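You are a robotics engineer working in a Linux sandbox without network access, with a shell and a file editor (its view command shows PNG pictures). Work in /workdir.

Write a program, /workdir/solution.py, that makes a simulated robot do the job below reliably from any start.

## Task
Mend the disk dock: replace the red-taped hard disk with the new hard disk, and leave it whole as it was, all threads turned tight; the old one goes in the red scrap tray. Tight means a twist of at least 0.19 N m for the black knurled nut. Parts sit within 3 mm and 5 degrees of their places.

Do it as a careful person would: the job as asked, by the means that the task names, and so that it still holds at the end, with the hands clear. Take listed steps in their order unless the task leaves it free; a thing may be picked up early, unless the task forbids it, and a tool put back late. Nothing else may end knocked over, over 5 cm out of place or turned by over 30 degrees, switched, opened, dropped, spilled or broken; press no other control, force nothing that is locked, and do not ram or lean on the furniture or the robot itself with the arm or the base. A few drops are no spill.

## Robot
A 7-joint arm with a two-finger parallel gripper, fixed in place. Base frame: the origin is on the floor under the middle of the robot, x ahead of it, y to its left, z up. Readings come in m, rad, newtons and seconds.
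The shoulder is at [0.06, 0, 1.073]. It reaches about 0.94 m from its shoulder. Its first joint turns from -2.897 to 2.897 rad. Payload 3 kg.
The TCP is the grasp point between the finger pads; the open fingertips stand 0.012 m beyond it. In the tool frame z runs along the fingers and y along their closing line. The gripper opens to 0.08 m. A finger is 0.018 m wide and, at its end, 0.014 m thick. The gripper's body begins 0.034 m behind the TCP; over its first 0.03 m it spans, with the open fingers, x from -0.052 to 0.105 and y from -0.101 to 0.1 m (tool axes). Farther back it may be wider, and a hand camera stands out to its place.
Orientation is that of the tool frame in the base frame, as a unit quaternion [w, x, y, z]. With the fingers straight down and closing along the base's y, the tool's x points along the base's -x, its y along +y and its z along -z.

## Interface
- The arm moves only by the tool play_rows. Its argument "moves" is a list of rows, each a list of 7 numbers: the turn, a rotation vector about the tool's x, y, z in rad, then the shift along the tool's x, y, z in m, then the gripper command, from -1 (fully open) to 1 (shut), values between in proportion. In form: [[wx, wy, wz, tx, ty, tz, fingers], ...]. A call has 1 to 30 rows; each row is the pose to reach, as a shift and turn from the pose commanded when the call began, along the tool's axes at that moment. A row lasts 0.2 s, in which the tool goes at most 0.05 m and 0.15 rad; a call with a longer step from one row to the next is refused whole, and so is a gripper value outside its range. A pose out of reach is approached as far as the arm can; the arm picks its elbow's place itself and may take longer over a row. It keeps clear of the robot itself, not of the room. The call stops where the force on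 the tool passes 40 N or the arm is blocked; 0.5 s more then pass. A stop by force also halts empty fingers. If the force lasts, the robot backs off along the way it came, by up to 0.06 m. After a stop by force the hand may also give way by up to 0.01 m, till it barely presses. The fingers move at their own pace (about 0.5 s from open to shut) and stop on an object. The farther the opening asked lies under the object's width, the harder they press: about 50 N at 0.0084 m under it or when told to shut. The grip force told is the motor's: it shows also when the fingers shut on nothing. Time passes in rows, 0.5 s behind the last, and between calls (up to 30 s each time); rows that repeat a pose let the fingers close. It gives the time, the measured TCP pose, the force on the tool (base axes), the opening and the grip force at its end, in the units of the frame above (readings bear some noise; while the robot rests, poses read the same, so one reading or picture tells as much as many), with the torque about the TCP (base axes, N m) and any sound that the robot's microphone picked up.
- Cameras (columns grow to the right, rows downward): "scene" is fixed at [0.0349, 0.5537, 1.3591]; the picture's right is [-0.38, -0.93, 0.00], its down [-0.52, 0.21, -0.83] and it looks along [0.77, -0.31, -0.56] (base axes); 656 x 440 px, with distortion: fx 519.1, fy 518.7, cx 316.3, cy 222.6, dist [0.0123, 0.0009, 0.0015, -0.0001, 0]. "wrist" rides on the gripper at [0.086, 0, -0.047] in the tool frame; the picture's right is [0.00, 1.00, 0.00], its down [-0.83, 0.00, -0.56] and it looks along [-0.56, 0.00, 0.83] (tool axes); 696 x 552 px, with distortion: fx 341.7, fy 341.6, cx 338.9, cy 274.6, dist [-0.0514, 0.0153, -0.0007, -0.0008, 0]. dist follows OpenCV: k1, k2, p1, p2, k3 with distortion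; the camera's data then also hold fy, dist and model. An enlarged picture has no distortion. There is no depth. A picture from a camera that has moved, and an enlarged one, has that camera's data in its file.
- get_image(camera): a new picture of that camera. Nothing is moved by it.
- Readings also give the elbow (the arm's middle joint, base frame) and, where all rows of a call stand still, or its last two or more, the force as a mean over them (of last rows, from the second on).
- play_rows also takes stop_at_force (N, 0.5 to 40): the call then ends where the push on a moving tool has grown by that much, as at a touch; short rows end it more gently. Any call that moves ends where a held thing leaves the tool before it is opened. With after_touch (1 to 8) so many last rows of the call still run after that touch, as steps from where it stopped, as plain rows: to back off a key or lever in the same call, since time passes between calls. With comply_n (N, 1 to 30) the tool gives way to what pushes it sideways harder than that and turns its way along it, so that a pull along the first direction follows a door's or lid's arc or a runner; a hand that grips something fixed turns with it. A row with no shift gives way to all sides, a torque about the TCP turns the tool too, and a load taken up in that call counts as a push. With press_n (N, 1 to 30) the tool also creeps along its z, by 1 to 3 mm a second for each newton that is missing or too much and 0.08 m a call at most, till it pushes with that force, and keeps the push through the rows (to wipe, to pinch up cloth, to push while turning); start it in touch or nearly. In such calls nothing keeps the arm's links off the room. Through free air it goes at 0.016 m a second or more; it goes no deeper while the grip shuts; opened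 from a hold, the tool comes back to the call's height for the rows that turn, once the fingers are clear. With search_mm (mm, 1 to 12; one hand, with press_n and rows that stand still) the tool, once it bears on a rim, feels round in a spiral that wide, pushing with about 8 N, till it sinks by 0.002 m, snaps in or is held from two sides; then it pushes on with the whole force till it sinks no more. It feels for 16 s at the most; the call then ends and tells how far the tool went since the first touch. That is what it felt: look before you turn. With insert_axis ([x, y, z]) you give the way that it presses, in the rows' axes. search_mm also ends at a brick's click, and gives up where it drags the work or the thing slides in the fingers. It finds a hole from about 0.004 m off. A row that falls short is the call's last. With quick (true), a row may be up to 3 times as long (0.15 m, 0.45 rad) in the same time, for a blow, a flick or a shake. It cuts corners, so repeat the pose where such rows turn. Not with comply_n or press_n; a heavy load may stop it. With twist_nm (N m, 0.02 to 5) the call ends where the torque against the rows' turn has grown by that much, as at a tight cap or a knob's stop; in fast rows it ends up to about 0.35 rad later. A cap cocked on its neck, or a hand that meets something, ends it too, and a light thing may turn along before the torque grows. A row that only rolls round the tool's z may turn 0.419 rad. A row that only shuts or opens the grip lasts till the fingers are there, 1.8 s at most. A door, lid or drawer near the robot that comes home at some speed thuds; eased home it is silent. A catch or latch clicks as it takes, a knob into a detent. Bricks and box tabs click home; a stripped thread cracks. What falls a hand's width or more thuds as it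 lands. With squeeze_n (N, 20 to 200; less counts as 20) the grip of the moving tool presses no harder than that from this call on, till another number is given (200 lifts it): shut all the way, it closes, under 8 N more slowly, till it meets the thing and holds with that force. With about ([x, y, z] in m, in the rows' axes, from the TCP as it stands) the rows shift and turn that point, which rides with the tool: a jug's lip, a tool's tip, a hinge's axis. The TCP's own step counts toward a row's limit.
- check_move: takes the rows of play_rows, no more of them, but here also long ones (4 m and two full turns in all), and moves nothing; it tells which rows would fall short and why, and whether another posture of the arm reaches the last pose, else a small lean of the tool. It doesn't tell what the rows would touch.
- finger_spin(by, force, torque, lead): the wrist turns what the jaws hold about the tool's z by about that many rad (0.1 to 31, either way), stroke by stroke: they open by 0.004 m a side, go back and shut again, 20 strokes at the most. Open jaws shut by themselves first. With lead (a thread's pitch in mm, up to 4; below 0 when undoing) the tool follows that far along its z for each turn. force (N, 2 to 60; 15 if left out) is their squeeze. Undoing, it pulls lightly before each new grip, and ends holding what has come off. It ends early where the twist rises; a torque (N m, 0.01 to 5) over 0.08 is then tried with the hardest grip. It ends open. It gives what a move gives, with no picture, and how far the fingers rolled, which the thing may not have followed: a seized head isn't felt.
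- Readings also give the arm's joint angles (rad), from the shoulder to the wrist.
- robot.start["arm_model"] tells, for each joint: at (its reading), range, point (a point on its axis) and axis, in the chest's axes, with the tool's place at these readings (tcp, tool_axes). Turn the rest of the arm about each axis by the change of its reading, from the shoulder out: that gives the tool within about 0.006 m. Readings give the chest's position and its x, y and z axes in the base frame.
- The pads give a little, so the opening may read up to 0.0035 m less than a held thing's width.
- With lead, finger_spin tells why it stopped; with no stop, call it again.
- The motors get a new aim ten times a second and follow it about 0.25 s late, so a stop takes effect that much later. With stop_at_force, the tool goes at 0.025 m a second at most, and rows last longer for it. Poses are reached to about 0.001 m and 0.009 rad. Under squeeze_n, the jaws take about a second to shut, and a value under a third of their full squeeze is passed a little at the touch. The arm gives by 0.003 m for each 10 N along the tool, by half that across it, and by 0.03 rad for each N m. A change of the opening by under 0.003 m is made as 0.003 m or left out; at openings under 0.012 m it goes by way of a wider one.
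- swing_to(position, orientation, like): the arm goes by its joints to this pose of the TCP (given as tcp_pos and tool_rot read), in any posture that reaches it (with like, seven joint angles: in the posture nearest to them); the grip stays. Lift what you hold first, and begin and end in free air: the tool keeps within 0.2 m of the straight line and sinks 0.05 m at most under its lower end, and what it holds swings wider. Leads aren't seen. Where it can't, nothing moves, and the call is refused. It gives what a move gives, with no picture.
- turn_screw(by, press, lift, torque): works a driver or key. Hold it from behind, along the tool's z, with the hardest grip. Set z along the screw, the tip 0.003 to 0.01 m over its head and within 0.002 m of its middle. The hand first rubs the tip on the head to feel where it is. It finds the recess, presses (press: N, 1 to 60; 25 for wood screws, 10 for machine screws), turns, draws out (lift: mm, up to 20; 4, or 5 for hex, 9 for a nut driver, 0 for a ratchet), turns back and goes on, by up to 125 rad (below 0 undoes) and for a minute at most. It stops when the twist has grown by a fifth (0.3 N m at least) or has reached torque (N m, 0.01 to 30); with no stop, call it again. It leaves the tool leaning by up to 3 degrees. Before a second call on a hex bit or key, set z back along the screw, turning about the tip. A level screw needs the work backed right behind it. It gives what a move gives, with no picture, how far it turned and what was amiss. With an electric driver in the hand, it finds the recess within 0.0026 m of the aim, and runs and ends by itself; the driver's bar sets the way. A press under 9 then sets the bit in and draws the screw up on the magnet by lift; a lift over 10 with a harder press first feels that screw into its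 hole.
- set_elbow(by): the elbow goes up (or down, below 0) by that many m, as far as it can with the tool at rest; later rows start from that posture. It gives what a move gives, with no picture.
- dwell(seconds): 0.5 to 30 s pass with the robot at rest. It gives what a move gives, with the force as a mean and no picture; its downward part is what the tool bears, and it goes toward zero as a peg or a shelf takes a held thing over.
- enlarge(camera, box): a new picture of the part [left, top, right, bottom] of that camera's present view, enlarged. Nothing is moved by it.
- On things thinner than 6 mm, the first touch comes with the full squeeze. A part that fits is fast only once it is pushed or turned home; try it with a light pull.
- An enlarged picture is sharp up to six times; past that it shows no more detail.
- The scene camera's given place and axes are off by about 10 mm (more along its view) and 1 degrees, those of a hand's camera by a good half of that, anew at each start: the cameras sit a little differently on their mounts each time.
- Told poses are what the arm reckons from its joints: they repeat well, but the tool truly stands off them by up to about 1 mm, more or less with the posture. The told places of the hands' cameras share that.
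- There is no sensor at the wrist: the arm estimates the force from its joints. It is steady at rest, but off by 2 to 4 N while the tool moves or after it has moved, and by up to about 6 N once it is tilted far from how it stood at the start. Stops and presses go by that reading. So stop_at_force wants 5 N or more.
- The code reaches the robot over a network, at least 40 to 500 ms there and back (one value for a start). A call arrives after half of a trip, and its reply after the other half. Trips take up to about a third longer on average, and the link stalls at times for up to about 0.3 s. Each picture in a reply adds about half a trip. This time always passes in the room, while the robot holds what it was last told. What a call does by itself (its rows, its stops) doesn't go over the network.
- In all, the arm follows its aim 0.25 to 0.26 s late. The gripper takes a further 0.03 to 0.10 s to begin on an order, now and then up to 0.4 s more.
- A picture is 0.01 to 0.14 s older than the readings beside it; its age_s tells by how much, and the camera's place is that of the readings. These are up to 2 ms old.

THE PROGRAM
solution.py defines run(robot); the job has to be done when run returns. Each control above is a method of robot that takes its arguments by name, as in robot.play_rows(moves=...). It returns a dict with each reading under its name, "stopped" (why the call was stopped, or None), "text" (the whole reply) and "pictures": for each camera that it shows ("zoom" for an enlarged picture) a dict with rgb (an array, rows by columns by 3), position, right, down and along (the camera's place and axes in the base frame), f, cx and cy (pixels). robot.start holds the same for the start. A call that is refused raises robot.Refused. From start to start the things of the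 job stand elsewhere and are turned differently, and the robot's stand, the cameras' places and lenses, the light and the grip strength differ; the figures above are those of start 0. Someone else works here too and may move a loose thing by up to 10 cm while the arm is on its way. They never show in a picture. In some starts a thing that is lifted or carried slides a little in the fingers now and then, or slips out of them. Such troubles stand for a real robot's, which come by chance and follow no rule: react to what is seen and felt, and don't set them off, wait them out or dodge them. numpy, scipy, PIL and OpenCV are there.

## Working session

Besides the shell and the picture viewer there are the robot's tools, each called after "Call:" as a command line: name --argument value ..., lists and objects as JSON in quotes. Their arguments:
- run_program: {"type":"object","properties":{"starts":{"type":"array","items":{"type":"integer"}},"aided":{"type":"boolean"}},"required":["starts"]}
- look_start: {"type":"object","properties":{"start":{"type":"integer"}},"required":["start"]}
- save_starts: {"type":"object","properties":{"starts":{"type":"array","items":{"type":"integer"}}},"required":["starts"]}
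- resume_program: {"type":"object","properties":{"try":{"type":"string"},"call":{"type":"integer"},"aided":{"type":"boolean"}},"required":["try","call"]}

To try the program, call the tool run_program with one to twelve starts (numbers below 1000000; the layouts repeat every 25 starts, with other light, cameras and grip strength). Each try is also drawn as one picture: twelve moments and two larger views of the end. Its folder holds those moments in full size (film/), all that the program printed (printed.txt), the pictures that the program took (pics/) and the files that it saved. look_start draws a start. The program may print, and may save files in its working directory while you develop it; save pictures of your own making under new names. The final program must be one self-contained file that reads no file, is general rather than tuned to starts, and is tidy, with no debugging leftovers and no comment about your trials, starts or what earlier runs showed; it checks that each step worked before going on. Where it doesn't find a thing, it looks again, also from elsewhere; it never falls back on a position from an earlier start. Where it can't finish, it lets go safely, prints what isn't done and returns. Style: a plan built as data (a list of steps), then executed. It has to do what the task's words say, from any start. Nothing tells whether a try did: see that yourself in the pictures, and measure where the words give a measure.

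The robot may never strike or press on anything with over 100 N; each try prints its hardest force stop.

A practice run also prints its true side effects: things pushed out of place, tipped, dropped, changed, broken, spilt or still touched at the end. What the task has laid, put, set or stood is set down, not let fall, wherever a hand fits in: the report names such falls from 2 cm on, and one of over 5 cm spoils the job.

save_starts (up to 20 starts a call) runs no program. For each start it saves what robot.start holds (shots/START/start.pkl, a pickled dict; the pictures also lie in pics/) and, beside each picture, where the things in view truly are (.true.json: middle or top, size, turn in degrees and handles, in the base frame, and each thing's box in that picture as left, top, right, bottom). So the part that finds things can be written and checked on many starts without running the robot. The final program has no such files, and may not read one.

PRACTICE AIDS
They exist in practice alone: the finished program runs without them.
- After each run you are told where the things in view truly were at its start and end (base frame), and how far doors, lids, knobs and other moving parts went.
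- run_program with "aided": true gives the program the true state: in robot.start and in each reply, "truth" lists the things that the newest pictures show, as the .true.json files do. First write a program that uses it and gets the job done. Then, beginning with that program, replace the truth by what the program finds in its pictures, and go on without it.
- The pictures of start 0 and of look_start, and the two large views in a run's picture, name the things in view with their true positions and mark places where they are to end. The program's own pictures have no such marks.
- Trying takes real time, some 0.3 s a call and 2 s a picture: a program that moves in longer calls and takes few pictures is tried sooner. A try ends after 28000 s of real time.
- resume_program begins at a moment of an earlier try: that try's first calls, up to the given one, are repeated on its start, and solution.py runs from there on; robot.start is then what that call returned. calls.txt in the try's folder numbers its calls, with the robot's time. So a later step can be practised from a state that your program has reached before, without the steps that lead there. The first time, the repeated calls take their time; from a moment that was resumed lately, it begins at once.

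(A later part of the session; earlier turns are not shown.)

Call:
run_program --starts '[301,302,306,308,311,313,314,318,319,320,321,322]' --aided false

```text
start 301: the program ran to its end; ended at 726 s after 243 calls; force stops 0; side effects: none; picture: runs/033_start301/film.png
truly, at the start (base frame, m): disk dock middle [0.238, 0.713, 0.807], turned 36.0 degrees; blue hold-down bar middle [0.238, 0.713, 0.861], turned 36.0 degrees; hard disk middle [0.184, 0.675, 0.804], turned 36.0 degrees; hard disk middle [0.429, 0.719, 0.796], turned 9.0 degrees; hard disk middle [0.26, 0.73, 0.804], turned 36.0 degrees; hard disk middle [0.291, 0.752, 0.804], turned 36.0 degrees; black knurled nut middle [0.238, 0.713, 0.876], turned 36.0 degrees; red-taped hard disk middle [0.215, 0.697, 0.804], turned 36.0 degrees; red scrap tray top [-0.013, 0.626, 0.744], turned 0.0 degrees; red scrap tray middle [-0.013, 0.626, 0.755], turned 0.0 degrees; white keycap middle [-0.23, 0.566, 0.746], turned 0.0 degrees; orange keycap middle [-0.23, 0.621, 0.746], turned 0.0 degrees; red keycap middle [-0.28, 0.566, 0.746], turned 0.0 degrees; green keycap middle [-0.28, 0.621, 0.746], turned 0.0 degrees
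truly, at the end (base frame, m): disk dock middle [0.238, 0.713, 0.807], turned 36.0 degrees; blue hold-down bar middle [0.238, 0.713, 0.861], turned 36.0 degrees; hard disk middle [0.184, 0.675, 0.804], turned 36.0 degrees; hard disk middle [0.215, 0.697, 0.804], turned 36.0 degrees; hard disk middle [0.26, 0.73, 0.804], turned 36.0 degrees; hard disk middle [0.291, 0.752, 0.804], turned 36.0 degrees; black knurled nut middle [0.238, 0.713, 0.876], turned -24.0 degrees; red-taped hard disk middle [-0.014, 0.627, 0.751], turned -82.0 degrees; red scrap tray top [-0.013, 0.626, 0.744], turned 0.0 degrees; red scrap tray middle [-0.013, 0.626, 0.755], turned 0.0 degrees; leaflet middle [0.126, 0.966, 0.873], turned 11.0 degrees
Done: the dock is mended and the old disk is in the scrap tray.

start 302: the program ran to its end; ended at 726 s after 265 calls; force stops 0; side effects: none; picture: runs/033_start302/film.png
truly, at the start (base frame, m): disk dock middle [0.277, 0.682, 0.807], turned 18.0 degrees; blue hold-down bar middle [0.277, 0.682, 0.861], turned 18.0 degrees; hard disk middle [0.214, 0.662, 0.804], turned 18.0 degrees; hard disk middle [0.488, 0.658, 0.796], turned 17.0 degrees; hard disk middle [0.304, 0.691, 0.804], turned 18.0 degrees; hard disk middle [0.34, 0.703, 0.804], turned 18.0 degrees; black knurled nut middle [0.277, 0.682, 0.876], turned 18.0 degrees; red-taped hard disk middle [0.25, 0.674, 0.804], turned 18.0 degrees; red scrap tray top [0.037, 0.676, 0.744], turned 0.0 degrees
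truly, at the end (base frame, m): disk dock middle [0.277, 0.683, 0.807], turned 18.0 degrees; blue hold-down bar middle [0.277, 0.683, 0.861], turned 18.0 degrees; hard disk middle [0.214, 0.663, 0.804], turned 18.0 degrees; hard disk middle [0.25, 0.674, 0.804], turned 18.0 degrees; hard disk middle [0.303, 0.692, 0.804], turned 18.0 degrees; hard disk middle [0.34, 0.703, 0.804], turned 18.0 degrees; black knurled nut middle [0.277, 0.683, 0.876], turned -149.0 degrees; red-taped hard disk middle [0.035, 0.674, 0.751], turned -105.0 degrees; red scrap tray top [0.037, 0.676, 0.744], turned 0.0 degrees; red scrap tray middle [0.037, 0.676, 0.755], turned 0.0 degrees; leaflet middle [0.201, 1.022, 0.873], turned -11.0 degrees; orange keycap middle [-0.18, 0.671, 0.746], turned 0.0 degrees; white keycap middle [-0.18, 0.616, 0.746], turned 0.0 degrees
Done: the dock is mended and the old disk is in the scrap tray.

start 306: the program ran to its end; ended at 677 s after 257 calls; force stops 0; side effects: none; picture: runs/033_start306/film.png
truly, at the start (base frame, m): disk dock middle [0.287, 0.665, 0.807], turned 45.0 degrees; blue hold-down bar middle [0.287, 0.665, 0.861], turned 45.0 degrees; hard disk middle [0.24, 0.618, 0.804], turned 45.0 degrees; hard disk middle [0.48, 0.746, 0.796], turned -6.0 degrees; hard disk middle [0.306, 0.685, 0.804], turned 45.0 degrees; hard disk middle [0.333, 0.712, 0.804], turned 45.0 degrees; black knurled nut middle [0.287, 0.665, 0.876], turned 45.0 degrees; red-taped hard disk middle [0.267, 0.645, 0.804], turned 45.0 degrees; red scrap tray top [0.037, 0.676, 0.744], turned 0.0 degrees
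truly, at the end (base frame, m): disk dock middle [0.287, 0.665, 0.807], turned 45.0 degrees; blue hold-down bar middle [0.287, 0.665, 0.861], turned 45.0 degrees; hard disk middle [0.24, 0.618, 0.804], turned 45.0 degrees; hard disk middle [0.267, 0.645, 0.804], turned 45.0 degrees; hard disk middle [0.306, 0.685, 0.804], turned 45.0 degrees; hard disk middle [0.333, 0.712, 0.804], turned 45.0 degrees; black knurled nut middle [0.287, 0.665, 0.876], turned 65.0 degrees; red-taped hard disk middle [0.037, 0.679, 0.751], turned -86.0 degrees; red scrap tray top [0.037, 0.676, 0.744], turned 0.0 degrees; red scrap tray middle [0.037, 0.676, 0.755], turned 0.0 degrees; leaflet middle [0.192, 0.993, 0.873], turned -8.0 degrees; orange keycap middle [-0.18, 0.671, 0.746], turned 0.0 degrees; white keycap middle [-0.18, 0.616, 0.746], turned 0.0 degrees
Done: the dock is mended and the old disk is in the scrap tray.

start 308: the program ran to its end; ended at 752 s after 251 calls; force stops 0; side effects: none; picture: runs/033_start308/film.png
truly, at the start (base frame, m): disk dock middle [0.209, 0.671, 0.807], turned 34.0 degrees; blue hold-down bar middle [0.209, 0.671, 0.861], turned 34.0 degrees; hard disk middle [0.154, 0.635, 0.804], turned 34.0 degrees; hard disk middle [0.439, 0.699, 0.796], turned -36.0 degrees; hard disk middle [0.232, 0.687, 0.804], turned 34.0 degrees; hard disk middle [0.263, 0.708, 0.804], turned 34.0 degrees; black knurled nut middle [0.209, 0.671, 0.876], turned 34.0 degrees; red-taped hard disk middle [0.185, 0.656, 0.804], turned 34.0 degrees; disk holder middle [0.439, 0.699, 0.756], turned -36.0 degrees
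truly, at the end (base frame, m): disk dock middle [0.209, 0.671, 0.807], turned 34.0 degrees; blue hold-down bar middle [0.208, 0.671, 0.861], turned 34.0 degrees; hard disk middle [0.154, 0.635, 0.804], turned 34.0 degrees; hard disk middle [0.185, 0.656, 0.804], turned 34.0 degrees; hard disk middle [0.232, 0.687, 0.804], turned 34.0 degrees; hard disk middle [0.263, 0.708, 0.804], turned 34.0 degrees; black knurled nut middle [0.209, 0.671, 0.876], turned -28.0 degrees; red-taped hard disk middle [-0.015, 0.678, 0.751], turned 126.0 degrees; red scrap tray top [-0.013, 0.676, 0.744], turned 0.0 degrees; red scrap tray middle [-0.013, 0.676, 0.755], turned 0.0 degrees; white keycap middle [-0.23, 0.616, 0.746], turned 0.0 degrees; orange keycap middle [-0.23, 0.671, 0.746], turned 0.0 degrees; leaflet middle [0.169, 1.015, 0.873], turned -7.0 degrees
Done: the dock is mended and the old disk is in the scrap tray.

start 311: the program ran to its end; ended at 707 s after 248 calls; force stops 0; side effects: none; picture: runs/033_start311/film.png
truly, at the start (base frame, m): disk dock middle [0.423, 0.637, 0.807], turned 78.0 degrees; blue hold-down bar middle [0.423, 0.637, 0.861], turned 78.0 degrees; hard disk middle [0.41, 0.573, 0.804], turned 78.0 degrees; hard disk middle [0.592, 0.599, 0.796], turned -10.0 degrees; hard disk middle [0.429, 0.665, 0.804], turned 78.0 degrees; hard disk middle [0.437, 0.702, 0.804], turned 78.0 degrees; black knurled nut middle [0.423, 0.637, 0.876], turned 78.0 degrees; red-taped hard disk middle [0.418, 0.61, 0.804], turned 78.0 degrees; red scrap tray top [0.187, 0.626, 0.744], turned 0.0 degrees; red scrap tray middle [0.187, 0.626, 0.755], turned 0.0 degrees; white keycap middle [-0.03, 0.566, 0.746], turned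 0.0 degrees; orange keycap middle [-0.03, 0.621, 0.746], turned 0.0 degrees; red keycap middle [-0.08, 0.566, 0.746], turned 0.0 degrees; green keycap middle [-0.08, 0.621, 0.746], turned 0.0 degrees; blue keycap middle [-0.13, 0.566, 0.746], turned 0.0 degrees; black volume knob middle [-0.05, 0.716, 0.748], turned 0.0 degrees
truly, at the end (base frame, m): disk dock middle [0.423, 0.637, 0.807], turned 78.0 degrees; blue hold-down bar middle [0.423, 0.637, 0.861], turned 78.0 degrees; hard disk middle [0.41, 0.573, 0.804], turned 78.0 degrees; hard disk middle [0.418, 0.61, 0.804], turned 78.0 degrees; hard disk middle [0.429, 0.665, 0.804], turned 78.0 degrees; hard disk middle [0.437, 0.702, 0.804], turned 78.0 degrees; black knurled nut middle [0.423, 0.637, 0.876], turned -144.0 degrees; red-taped hard disk middle [0.185, 0.627, 0.751], turned -21.0 degrees; red scrap tray top [0.187, 0.626, 0.744], turned 0.0 degrees; red scrap tray middle [0.187, 0.626, 0.755], turned 0.0 degrees; leaflet middle [0.5, 0.92, 0.873], turned 4.0 degrees; orange keycap middle [-0.03, 0.621, 0.746], turned 0.0 degrees; white keycap middle [-0.03, 0.566, 0.746], turned 0.0 degrees; black volume knob middle [-0.05, 0.716, 0.748], turned 0.0 degrees
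Done: the dock is mended and the old disk is in the scrap tray.

start 313: the program ran to its end; ended at 834 s after 314 calls; force stops 0; side effects: none; picture: runs/033_start313/film.png
truly, at the start (base frame, m): disk dock middle [0.331, 0.674, 0.807], turned -26.0 degrees; blue hold-down bar middle [0.331, 0.674, 0.861], turned -26.0 degrees; hard disk middle [0.271, 0.703, 0.804], turned -26.0 degrees; hard disk middle [0.532, 0.576, 0.796], turned -1.0 degrees; hard disk middle [0.356, 0.662, 0.804], turned -26.0 degrees; hard disk middle [0.39, 0.646, 0.804], turned -26.0 degrees; black knurled nut middle [0.331, 0.674, 0.876], turned -26.0 degrees; red-taped hard disk middle [0.306, 0.687, 0.804], turned -26.0 degrees; red scrap tray top [0.087, 0.676, 0.744], turned 0.0 degrees
truly, at the end (base frame, m): disk dock middle [0.331, 0.674, 0.807], turned -26.0 degrees; blue hold-down bar middle [0.331, 0.675, 0.861], turned -26.0 degrees; hard disk middle [0.271, 0.703, 0.804], turned -26.0 degrees; hard disk middle [0.306, 0.687, 0.804], turned -26.0 degrees; hard disk middle [0.356, 0.662, 0.804], turned -26.0 degrees; hard disk middle [0.39, 0.646, 0.804], turned -26.0 degrees; black knurled nut middle [0.331, 0.674, 0.876], turned -106.0 degrees; red-taped hard disk middle [0.086, 0.674, 0.751], turned -95.0 degrees; red scrap tray top [0.087, 0.676, 0.744], turned 0.0 degrees; red scrap tray middle [0.087, 0.676, 0.755], turned 0.0 degrees; leaflet middle [0.29, 0.997, 0.873], turned 2.0 degrees
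Trying to unscrew the nut and set it aside: it slipped out of the fingers.
Done: the dock is mended and the old disk is in the scrap tray.

start 314: the program ran to its end; ended at 760 s after 265 calls; force stops 0; side effects: none; picture: runs/033_start314/film.png
truly, at the start (base frame, m): disk dock middle [0.216, 0.736, 0.807], turned -58.0 degrees; blue hold-down bar middle [0.216, 0.736, 0.861], turned -58.0 degrees; hard disk middle [0.18, 0.792, 0.804], turned -58.0 degrees; hard disk middle [0.374, 0.751, 0.796], turned 16.0 degrees; hard disk middle [0.231, 0.712, 0.804], turned -58.0 degrees; hard disk middle [0.251, 0.68, 0.804], turned -58.0 degrees; black knurled nut middle [0.216, 0.736, 0.876], turned -58.0 degrees; red-taped hard disk middle [0.201, 0.759, 0.804], turned -58.0 degrees; red scrap tray top [-0.013, 0.726, 0.744], turned 0.0 degrees
truly, at the end (base frame, m): disk dock middle [0.216, 0.736, 0.807], turned -58.0 degrees; blue hold-down bar middle [0.216, 0.736, 0.861], turned -57.0 degrees; hard disk middle [0.18, 0.791, 0.804], turned -58.0 degrees; hard disk middle [0.201, 0.759, 0.804], turned -57.0 degrees; hard disk middle [0.231, 0.712, 0.804], turned -58.0 degrees; hard disk middle [0.251, 0.68, 0.804], turned -58.0 degrees; black knurled nut middle [0.216, 0.736, 0.876], turned 117.0 degrees; red-taped hard disk middle [-0.013, 0.727, 0.751], turned 40.0 degrees; red scrap tray top [-0.013, 0.726, 0.744], turned 0.0 degrees; red scrap tray middle [-0.013, 0.726, 0.755], turned 0.0 degrees; orange keycap middle [-0.23, 0.721, 0.746], turned 0.0 degrees; white keycap middle [-0.23, 0.666, 0.746], turned 0.0 degrees; disk holder middle [0.374, 0.751, 0.756], turned 16.0 degrees; leaflet middle [0.232, 1.048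, 0.873], turned 16.0 degrees
Done: the dock is mended and the old disk is in the scrap tray.

start 318: the program ran to its end; ended at 717 s after 269 calls; force stops 0; side effects: none; picture: runs/033_start318/film.png
truly, at the start (base frame, m): disk dock middle [0.44, 0.605, 0.807], turned -16.0 degrees; blue hold-down bar middle [0.44, 0.605, 0.861], turned -16.0 degrees; hard disk middle [0.376, 0.622, 0.804], turned -16.0 degrees; hard disk middle [0.417, 0.393, 0.796], turned -37.0 degrees; hard disk middle [0.466, 0.597, 0.804], turned -16.0 degrees; hard disk middle [0.503, 0.587, 0.804], turned -16.0 degrees; black knurled nut middle [0.44, 0.605, 0.876], turned -16.0 degrees; red-taped hard disk middle [0.413, 0.612, 0.804], turned -16.0 degrees; red scrap tray top [0.221, 0.735, 0.744], turned -45.0 degrees; disk holder middle [0.417, 0.393, 0.756], turned -37.0 degrees; white tray middle [0.733, 0.265, 0.758], turned -45.0 degrees
truly, at the end (base frame, m): disk dock middle [0.44, 0.605, 0.807], turned -16.0 degrees; blue hold-down bar middle [0.44, 0.605, 0.861], turned -16.0 degrees; hard disk middle [0.376, 0.623, 0.804], turned -16.0 degrees; hard disk middle [0.413, 0.612, 0.804], turned -16.0 degrees; hard disk middle [0.467, 0.597, 0.804], turned -16.0 degrees; hard disk middle [0.503, 0.587, 0.804], turned -16.0 degrees; black knurled nut middle [0.44, 0.605, 0.876], turned 122.0 degrees; red-taped hard disk middle [0.225, 0.736, 0.751], turned 41.0 degrees; red scrap tray top [0.222, 0.733, 0.744], turned -44.0 degrees; red scrap tray middle [0.222, 0.733, 0.755], turned -44.0 degrees; disk holder middle [0.417, 0.393, 0.756], turned -37.0 degrees; leaflet middle [0.597, 0.795, 0.873], turned -42.0 degrees
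Done: the dock is mended and the old disk is in the scrap tray.

start 319: the program ran to its end; ended at 710 s after 245 calls; force stops 0; side effects: none; picture: runs/033_start319/film.png
truly, at the start (base frame, m): disk dock middle [0.678, 0.089, 0.807], turned -72.0 degrees; blue hold-down bar middle [0.678, 0.089, 0.861], turned -72.0 degrees; hard disk middle [0.658, 0.152, 0.804], turned -72.0 degrees; hard disk middle [0.775, -0.1, 0.796], turned -86.0 degrees; hard disk middle [0.687, 0.062, 0.804], turned -72.0 degrees; hard disk middle [0.699, 0.026, 0.804], turned -72.0 degrees; black knurled nut middle [0.678, 0.089, 0.876], turned -72.0 degrees; red-taped hard disk middle [0.67, 0.116, 0.804], turned -72.0 degrees; red scrap tray top [0.726, 0.313, 0.744], turned -90.0 degrees; red scrap tray middle [0.726, 0.313, 0.755], turned -90.0 degrees
truly, at the end (base frame, m): disk dock middle [0.678, 0.089, 0.807], turned -72.0 degrees; blue hold-down bar middle [0.679, 0.089, 0.861], turned -72.0 degrees; hard disk middle [0.658, 0.152, 0.804], turned -72.0 degrees; hard disk middle [0.67, 0.116, 0.804], turned -72.0 degrees; hard disk middle [0.687, 0.062, 0.804], turned -72.0 degrees; hard disk middle [0.699, 0.026, 0.804], turned -72.0 degrees; black knurled nut middle [0.678, 0.089, 0.876], turned 76.0 degrees; red-taped hard disk middle [0.731, 0.315, 0.751], turned -21.0 degrees; red scrap tray top [0.726, 0.316, 0.744], turned -91.0 degrees; red scrap tray middle [0.726, 0.316, 0.755], turned -91.0 degrees
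Done: the dock is mended and the old disk is in the scrap tray.

start 320: the program ran to its end; ended at 1007 s after 379 calls; force stops 0; side effects: none; picture: runs/033_start320/film.png
truly, at the start (base frame, m): disk dock middle [0.201, 0.676, 0.807], turned 15.0 degrees; blue hold-down bar middle [0.201, 0.676, 0.861], turned 15.0 degrees; hard disk middle [0.137, 0.659, 0.804], turned 15.0 degrees; hard disk middle [0.434, 0.715, 0.796], turned -14.0 degrees; hard disk middle [0.228, 0.683, 0.804], turned 15.0 degrees; hard disk middle [0.265, 0.693, 0.804], turned 15.0 degrees; black knurled nut middle [0.201, 0.676, 0.876], turned 15.0 degrees; red-taped hard disk middle [0.174, 0.669, 0.804], turned 15.0 degrees; red scrap tray top [-0.013, 0.726, 0.744], turned 0.0 degrees
truly, at the end (base frame, m): disk dock middle [0.201, 0.676, 0.807], turned 15.0 degrees; blue hold-down bar middle [0.201, 0.676, 0.861], turned 15.0 degrees; hard disk middle [0.137, 0.659, 0.804], turned 15.0 degrees; hard disk middle [0.174, 0.669, 0.804], turned 15.0 degrees; hard disk middle [0.228, 0.683, 0.804], turned 15.0 degrees; hard disk middle [0.265, 0.693, 0.804], turned 15.0 degrees; black knurled nut middle [0.201, 0.676, 0.876], turned 60.0 degrees; red-taped hard disk middle [-0.015, 0.727, 0.751], turned 149.0 degrees; red scrap tray top [-0.013, 0.726, 0.744], turned 0.0 degrees; red scrap tray middle [-0.013, 0.726, 0.755], turned 0.0 degrees; white keycap middle [-0.23, 0.666, 0.746], turned 0.0 degrees; orange keycap middle [-0.23, 0.721, 0.746], turned 0.0 degrees
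Trying to unscrew the nut and set it aside: it slipped out of the fingers.
Trying to unscrew the nut and set it aside: the nut is no longer where it was.
Done: the dock is mended and the old disk is in the scrap tray.

start 321: the program ran to its end; ended at 773 s after 300 calls; force stops 0; side effects: none; picture: runs/033_start321/film.png
truly, at the start (base frame, m): disk dock middle [0.257, 0.636, 0.807], turned 16.0 degrees; blue hold-down bar middle [0.257, 0.636, 0.861], turned 16.0 degrees; hard disk middle [0.193, 0.618, 0.804], turned 16.0 degrees; hard disk middle [0.474, 0.703, 0.796], turned 16.0 degrees; hard disk middle [0.283, 0.644, 0.804], turned 16.0 degrees; hard disk middle [0.32, 0.654, 0.804], turned 16.0 degrees; black knurled nut middle [0.257, 0.636, 0.876], turned 16.0 degrees; red-taped hard disk middle [0.23, 0.628, 0.804], turned 16.0 degrees; red scrap tray top [0.037, 0.626, 0.744], turned 0.0 degrees
truly, at the end (base frame, m): disk dock middle [0.257, 0.636, 0.807], turned 16.0 degrees; blue hold-down bar middle [0.256, 0.635, 0.861], turned 16.0 degrees; hard disk middle [0.193, 0.618, 0.804], turned 16.0 degrees; hard disk middle [0.23, 0.628, 0.804], turned 16.0 degrees; hard disk middle [0.284, 0.644, 0.804], turned 16.0 degrees; hard disk middle [0.32, 0.654, 0.804], turned 16.0 degrees; black knurled nut middle [0.257, 0.636, 0.876], turned 116.0 degrees; red-taped hard disk middle [0.038, 0.626, 0.751], turned -4.0 degrees; red scrap tray top [0.037, 0.626, 0.744], turned 0.0 degrees; red scrap tray middle [0.037, 0.626, 0.755], turned 0.0 degrees; leaflet middle [0.179, 0.911, 0.873], turned 12.0 degrees; orange keycap middle [-0.18, 0.621, 0.746], turned 0.0 degrees; white keycap middle [-0.18, 0.566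, 0.746], turned 0.0 degrees
Trying to push the new disk home in the free slot: it slipped out of the fingers.
Done: the dock is mended and the old disk is in the scrap tray.

start 322: the program ran to its end; ended at 739 s after 269 calls; force stops 0; side effects: none; picture: runs/033_start322/film.png
truly, at the start (base frame, m): disk dock middle [0.632, 0.398, 0.807], turned -4.0 degrees; blue hold-down bar middle [0.632, 0.398, 0.861], turned -4.0 degrees; hard disk middle [0.567, 0.403, 0.804], turned -4.0 degrees; hard disk middle [0.722, 0.181, 0.796], turned -67.0 degrees; hard disk middle [0.66, 0.396, 0.804], turned -4.0 degrees; hard disk middle [0.698, 0.393, 0.804], turned -4.0 degrees; black knurled nut middle [0.632, 0.398, 0.876], turned -4.0 degrees; red-taped hard disk middle [0.605, 0.4, 0.804], turned -4.0 degrees; red scrap tray top [0.433, 0.523, 0.744], turned -45.0 degrees; red scrap tray middle [0.433, 0.523, 0.755], turned -45.0 degrees
truly, at the end (base frame, m): disk dock middle [0.632, 0.398, 0.807], turned -4.0 degrees; blue hold-down bar middle [0.632, 0.398, 0.861], turned -5.0 degrees; hard disk middle [0.567, 0.403, 0.804], turned -4.0 degrees; hard disk middle [0.605, 0.4, 0.804], turned -5.0 degrees; hard disk middle [0.66, 0.396, 0.804], turned -4.0 degrees; hard disk middle [0.698, 0.393, 0.804], turned -4.0 degrees; black knurled nut middle [0.632, 0.398, 0.876], turned -83.0 degrees; red-taped hard disk middle [0.432, 0.524, 0.751], turned -89.0 degrees; red scrap tray top [0.433, 0.523, 0.744], turned -45.0 degrees; red scrap tray middle [0.433, 0.523, 0.755], turned -45.0 degrees; leaflet middle [0.84, 0.561, 0.873], turned -49.0 degrees; orange keycap middle [0.276, 0.672, 0.746], turned -45.0 degrees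; white keycap middle [0.238, 0.634, 0.746], turned -45.0 degrees; black volume knob middle [0.33, 0.754, 0.748], turned -45.0 degrees
Done: the dock is mended and the old disk is in the scrap tray.
```

View /workdir/runs/033_start320/film.png

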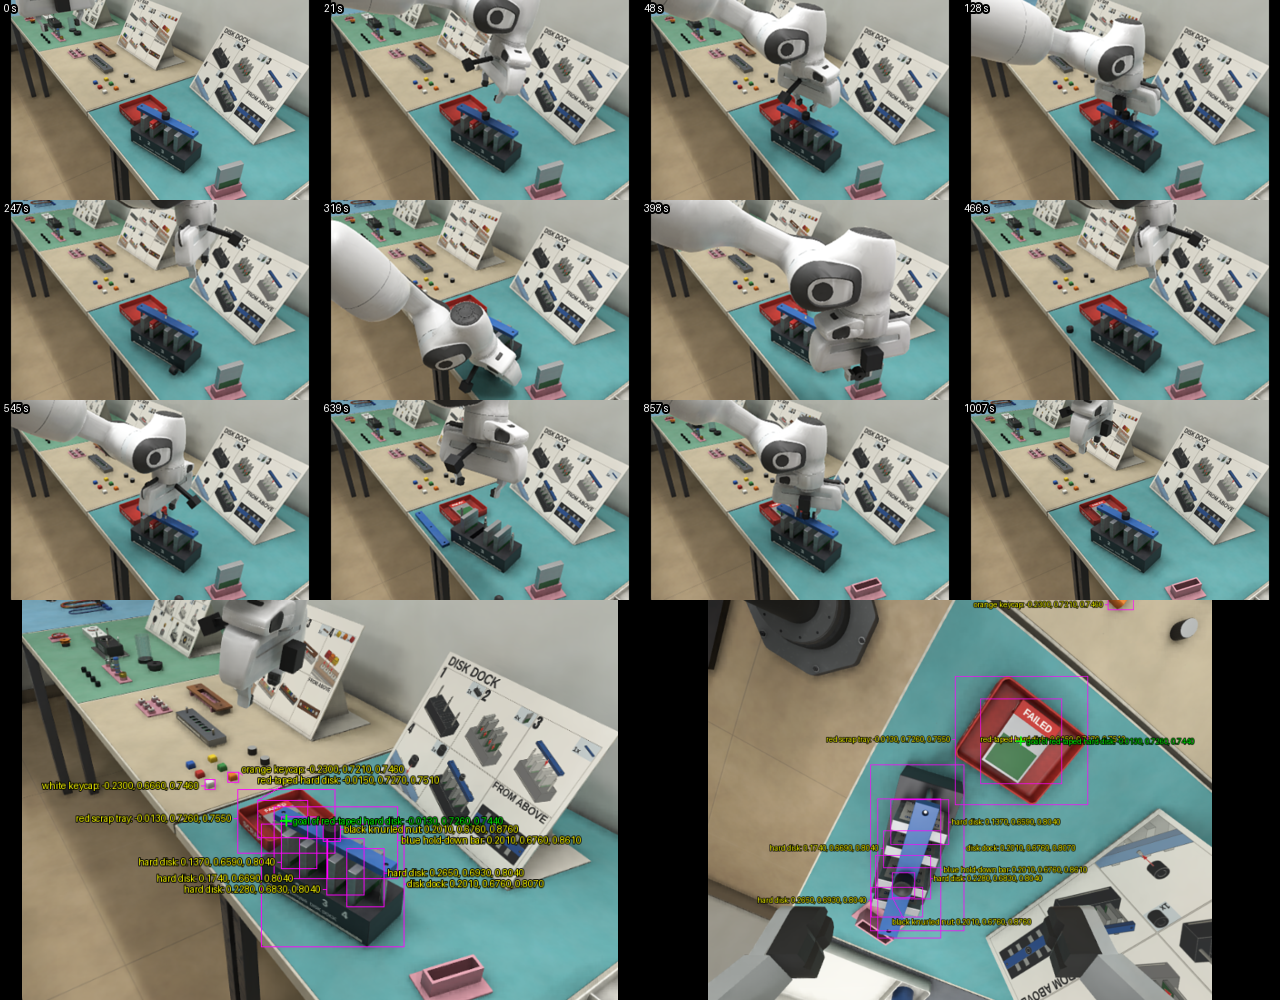

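View /workdir/runs/033_start321/film.png

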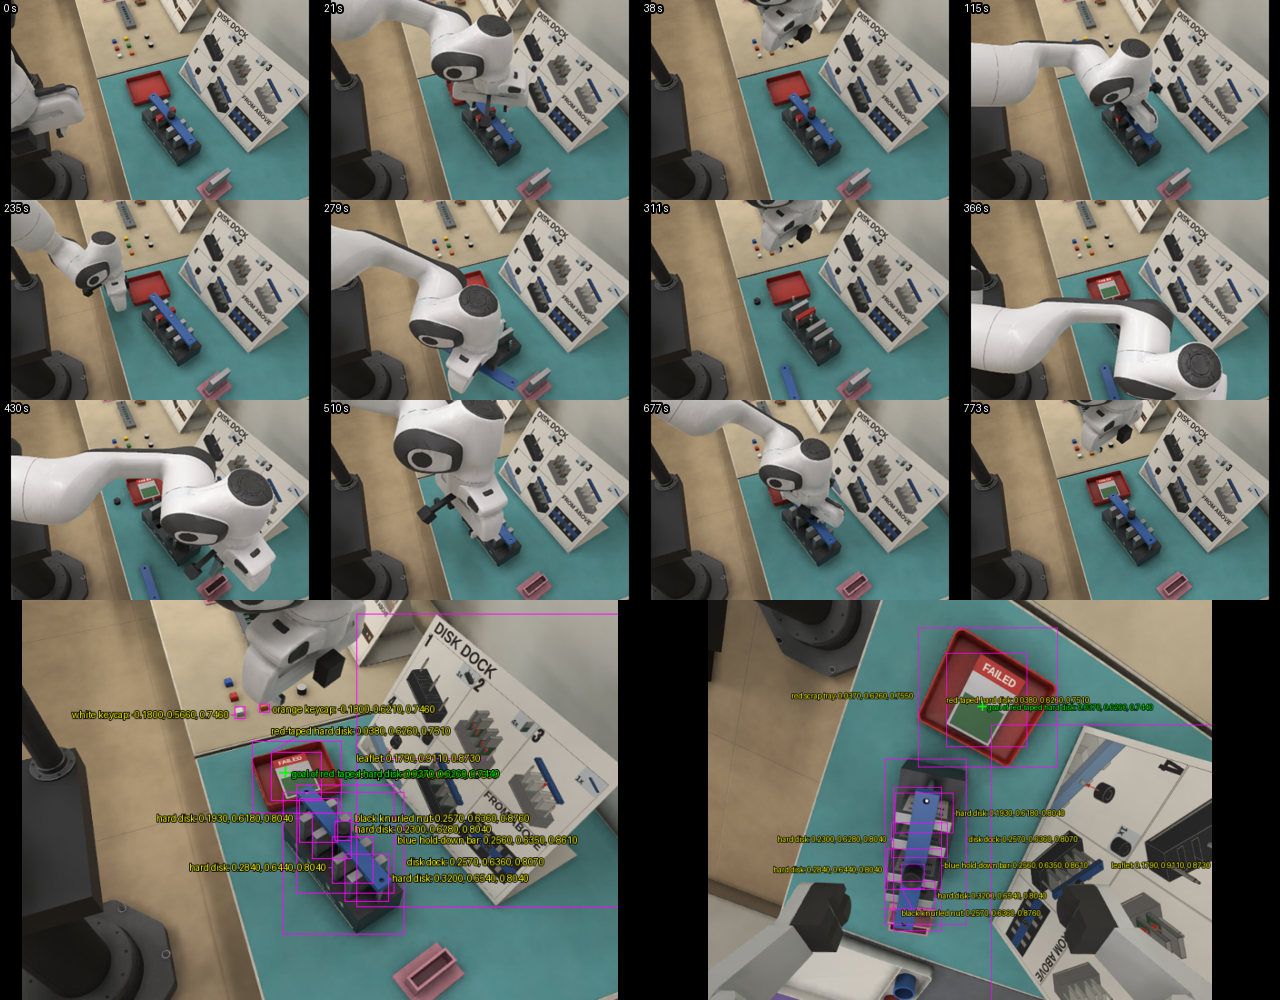

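```bash
cd /workdir && md5sum solution.py runs/032_start300/solution.py runs/033_start322/solution.py && grep -nE "open\(|pickle|imwrite|\.save\(|truth|np\.load" solution.py; for d in runs/032_* runs/033_*; do n=$(grep -vc '^Done' $d/printed.txt); if [ "$n" != 0 ]; then echo "$d"; grep -v '^Done' $d/printed.txt; fi; done; echo; grep -l '^Done' runs/032_*/printed.txt runs/033_*/printed.txt | wc -l
```

```text
ccfed5369100cf5866f5138139d50aa3  solution.py
ccfed5369100cf5866f5138139d50aa3  runs/032_start300/solution.py
ccfed5369100cf5866f5138139d50aa3  runs/033_start322/solution.py
867:    def open(self, gap):
1113:            self.arm.open(FULLY_OPEN)
1238:    bench.arm.open(opening_for(part, grip))
1289:    bench.arm.open(min(bench.arm.gap + widen, FULLY_OPEN))
1721:        arm.open(opening_for("nut", NUT_GRIP))
1778:        arm.open(min(arm.gap + 0.006, FULLY_OPEN))
1811:        arm.open(min(arm.gap + 0.006, FULLY_OPEN))
runs/032_start303
Trying to put the bar back on its pins: it slipped out of the fingers.
Trying to put the bar back on its pins: it slipped out of the fingers.
runs/032_start305
Trying to put the bar back on its pins: the bar is no longer where it was.
runs/032_start309
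Trying to put the bar back on its pins: the bar is no longer where it was.
runs/032_start312
Trying to screw the nut on tight: the nut is no longer where it was.
Trying to screw the nut on tight: it slipped out of the fingers.
runs/033_start313
Trying to unscrew the nut and set it aside: it slipped out of the fingers.
runs/033_start320
Trying to unscrew the nut and set it aside: it slipped out of the fingers.
Trying to unscrew the nut and set it aside: the nut is no longer where it was.
runs/033_start321
Trying to push the new disk home in the free slot: it slipped out of the fingers.

24
```

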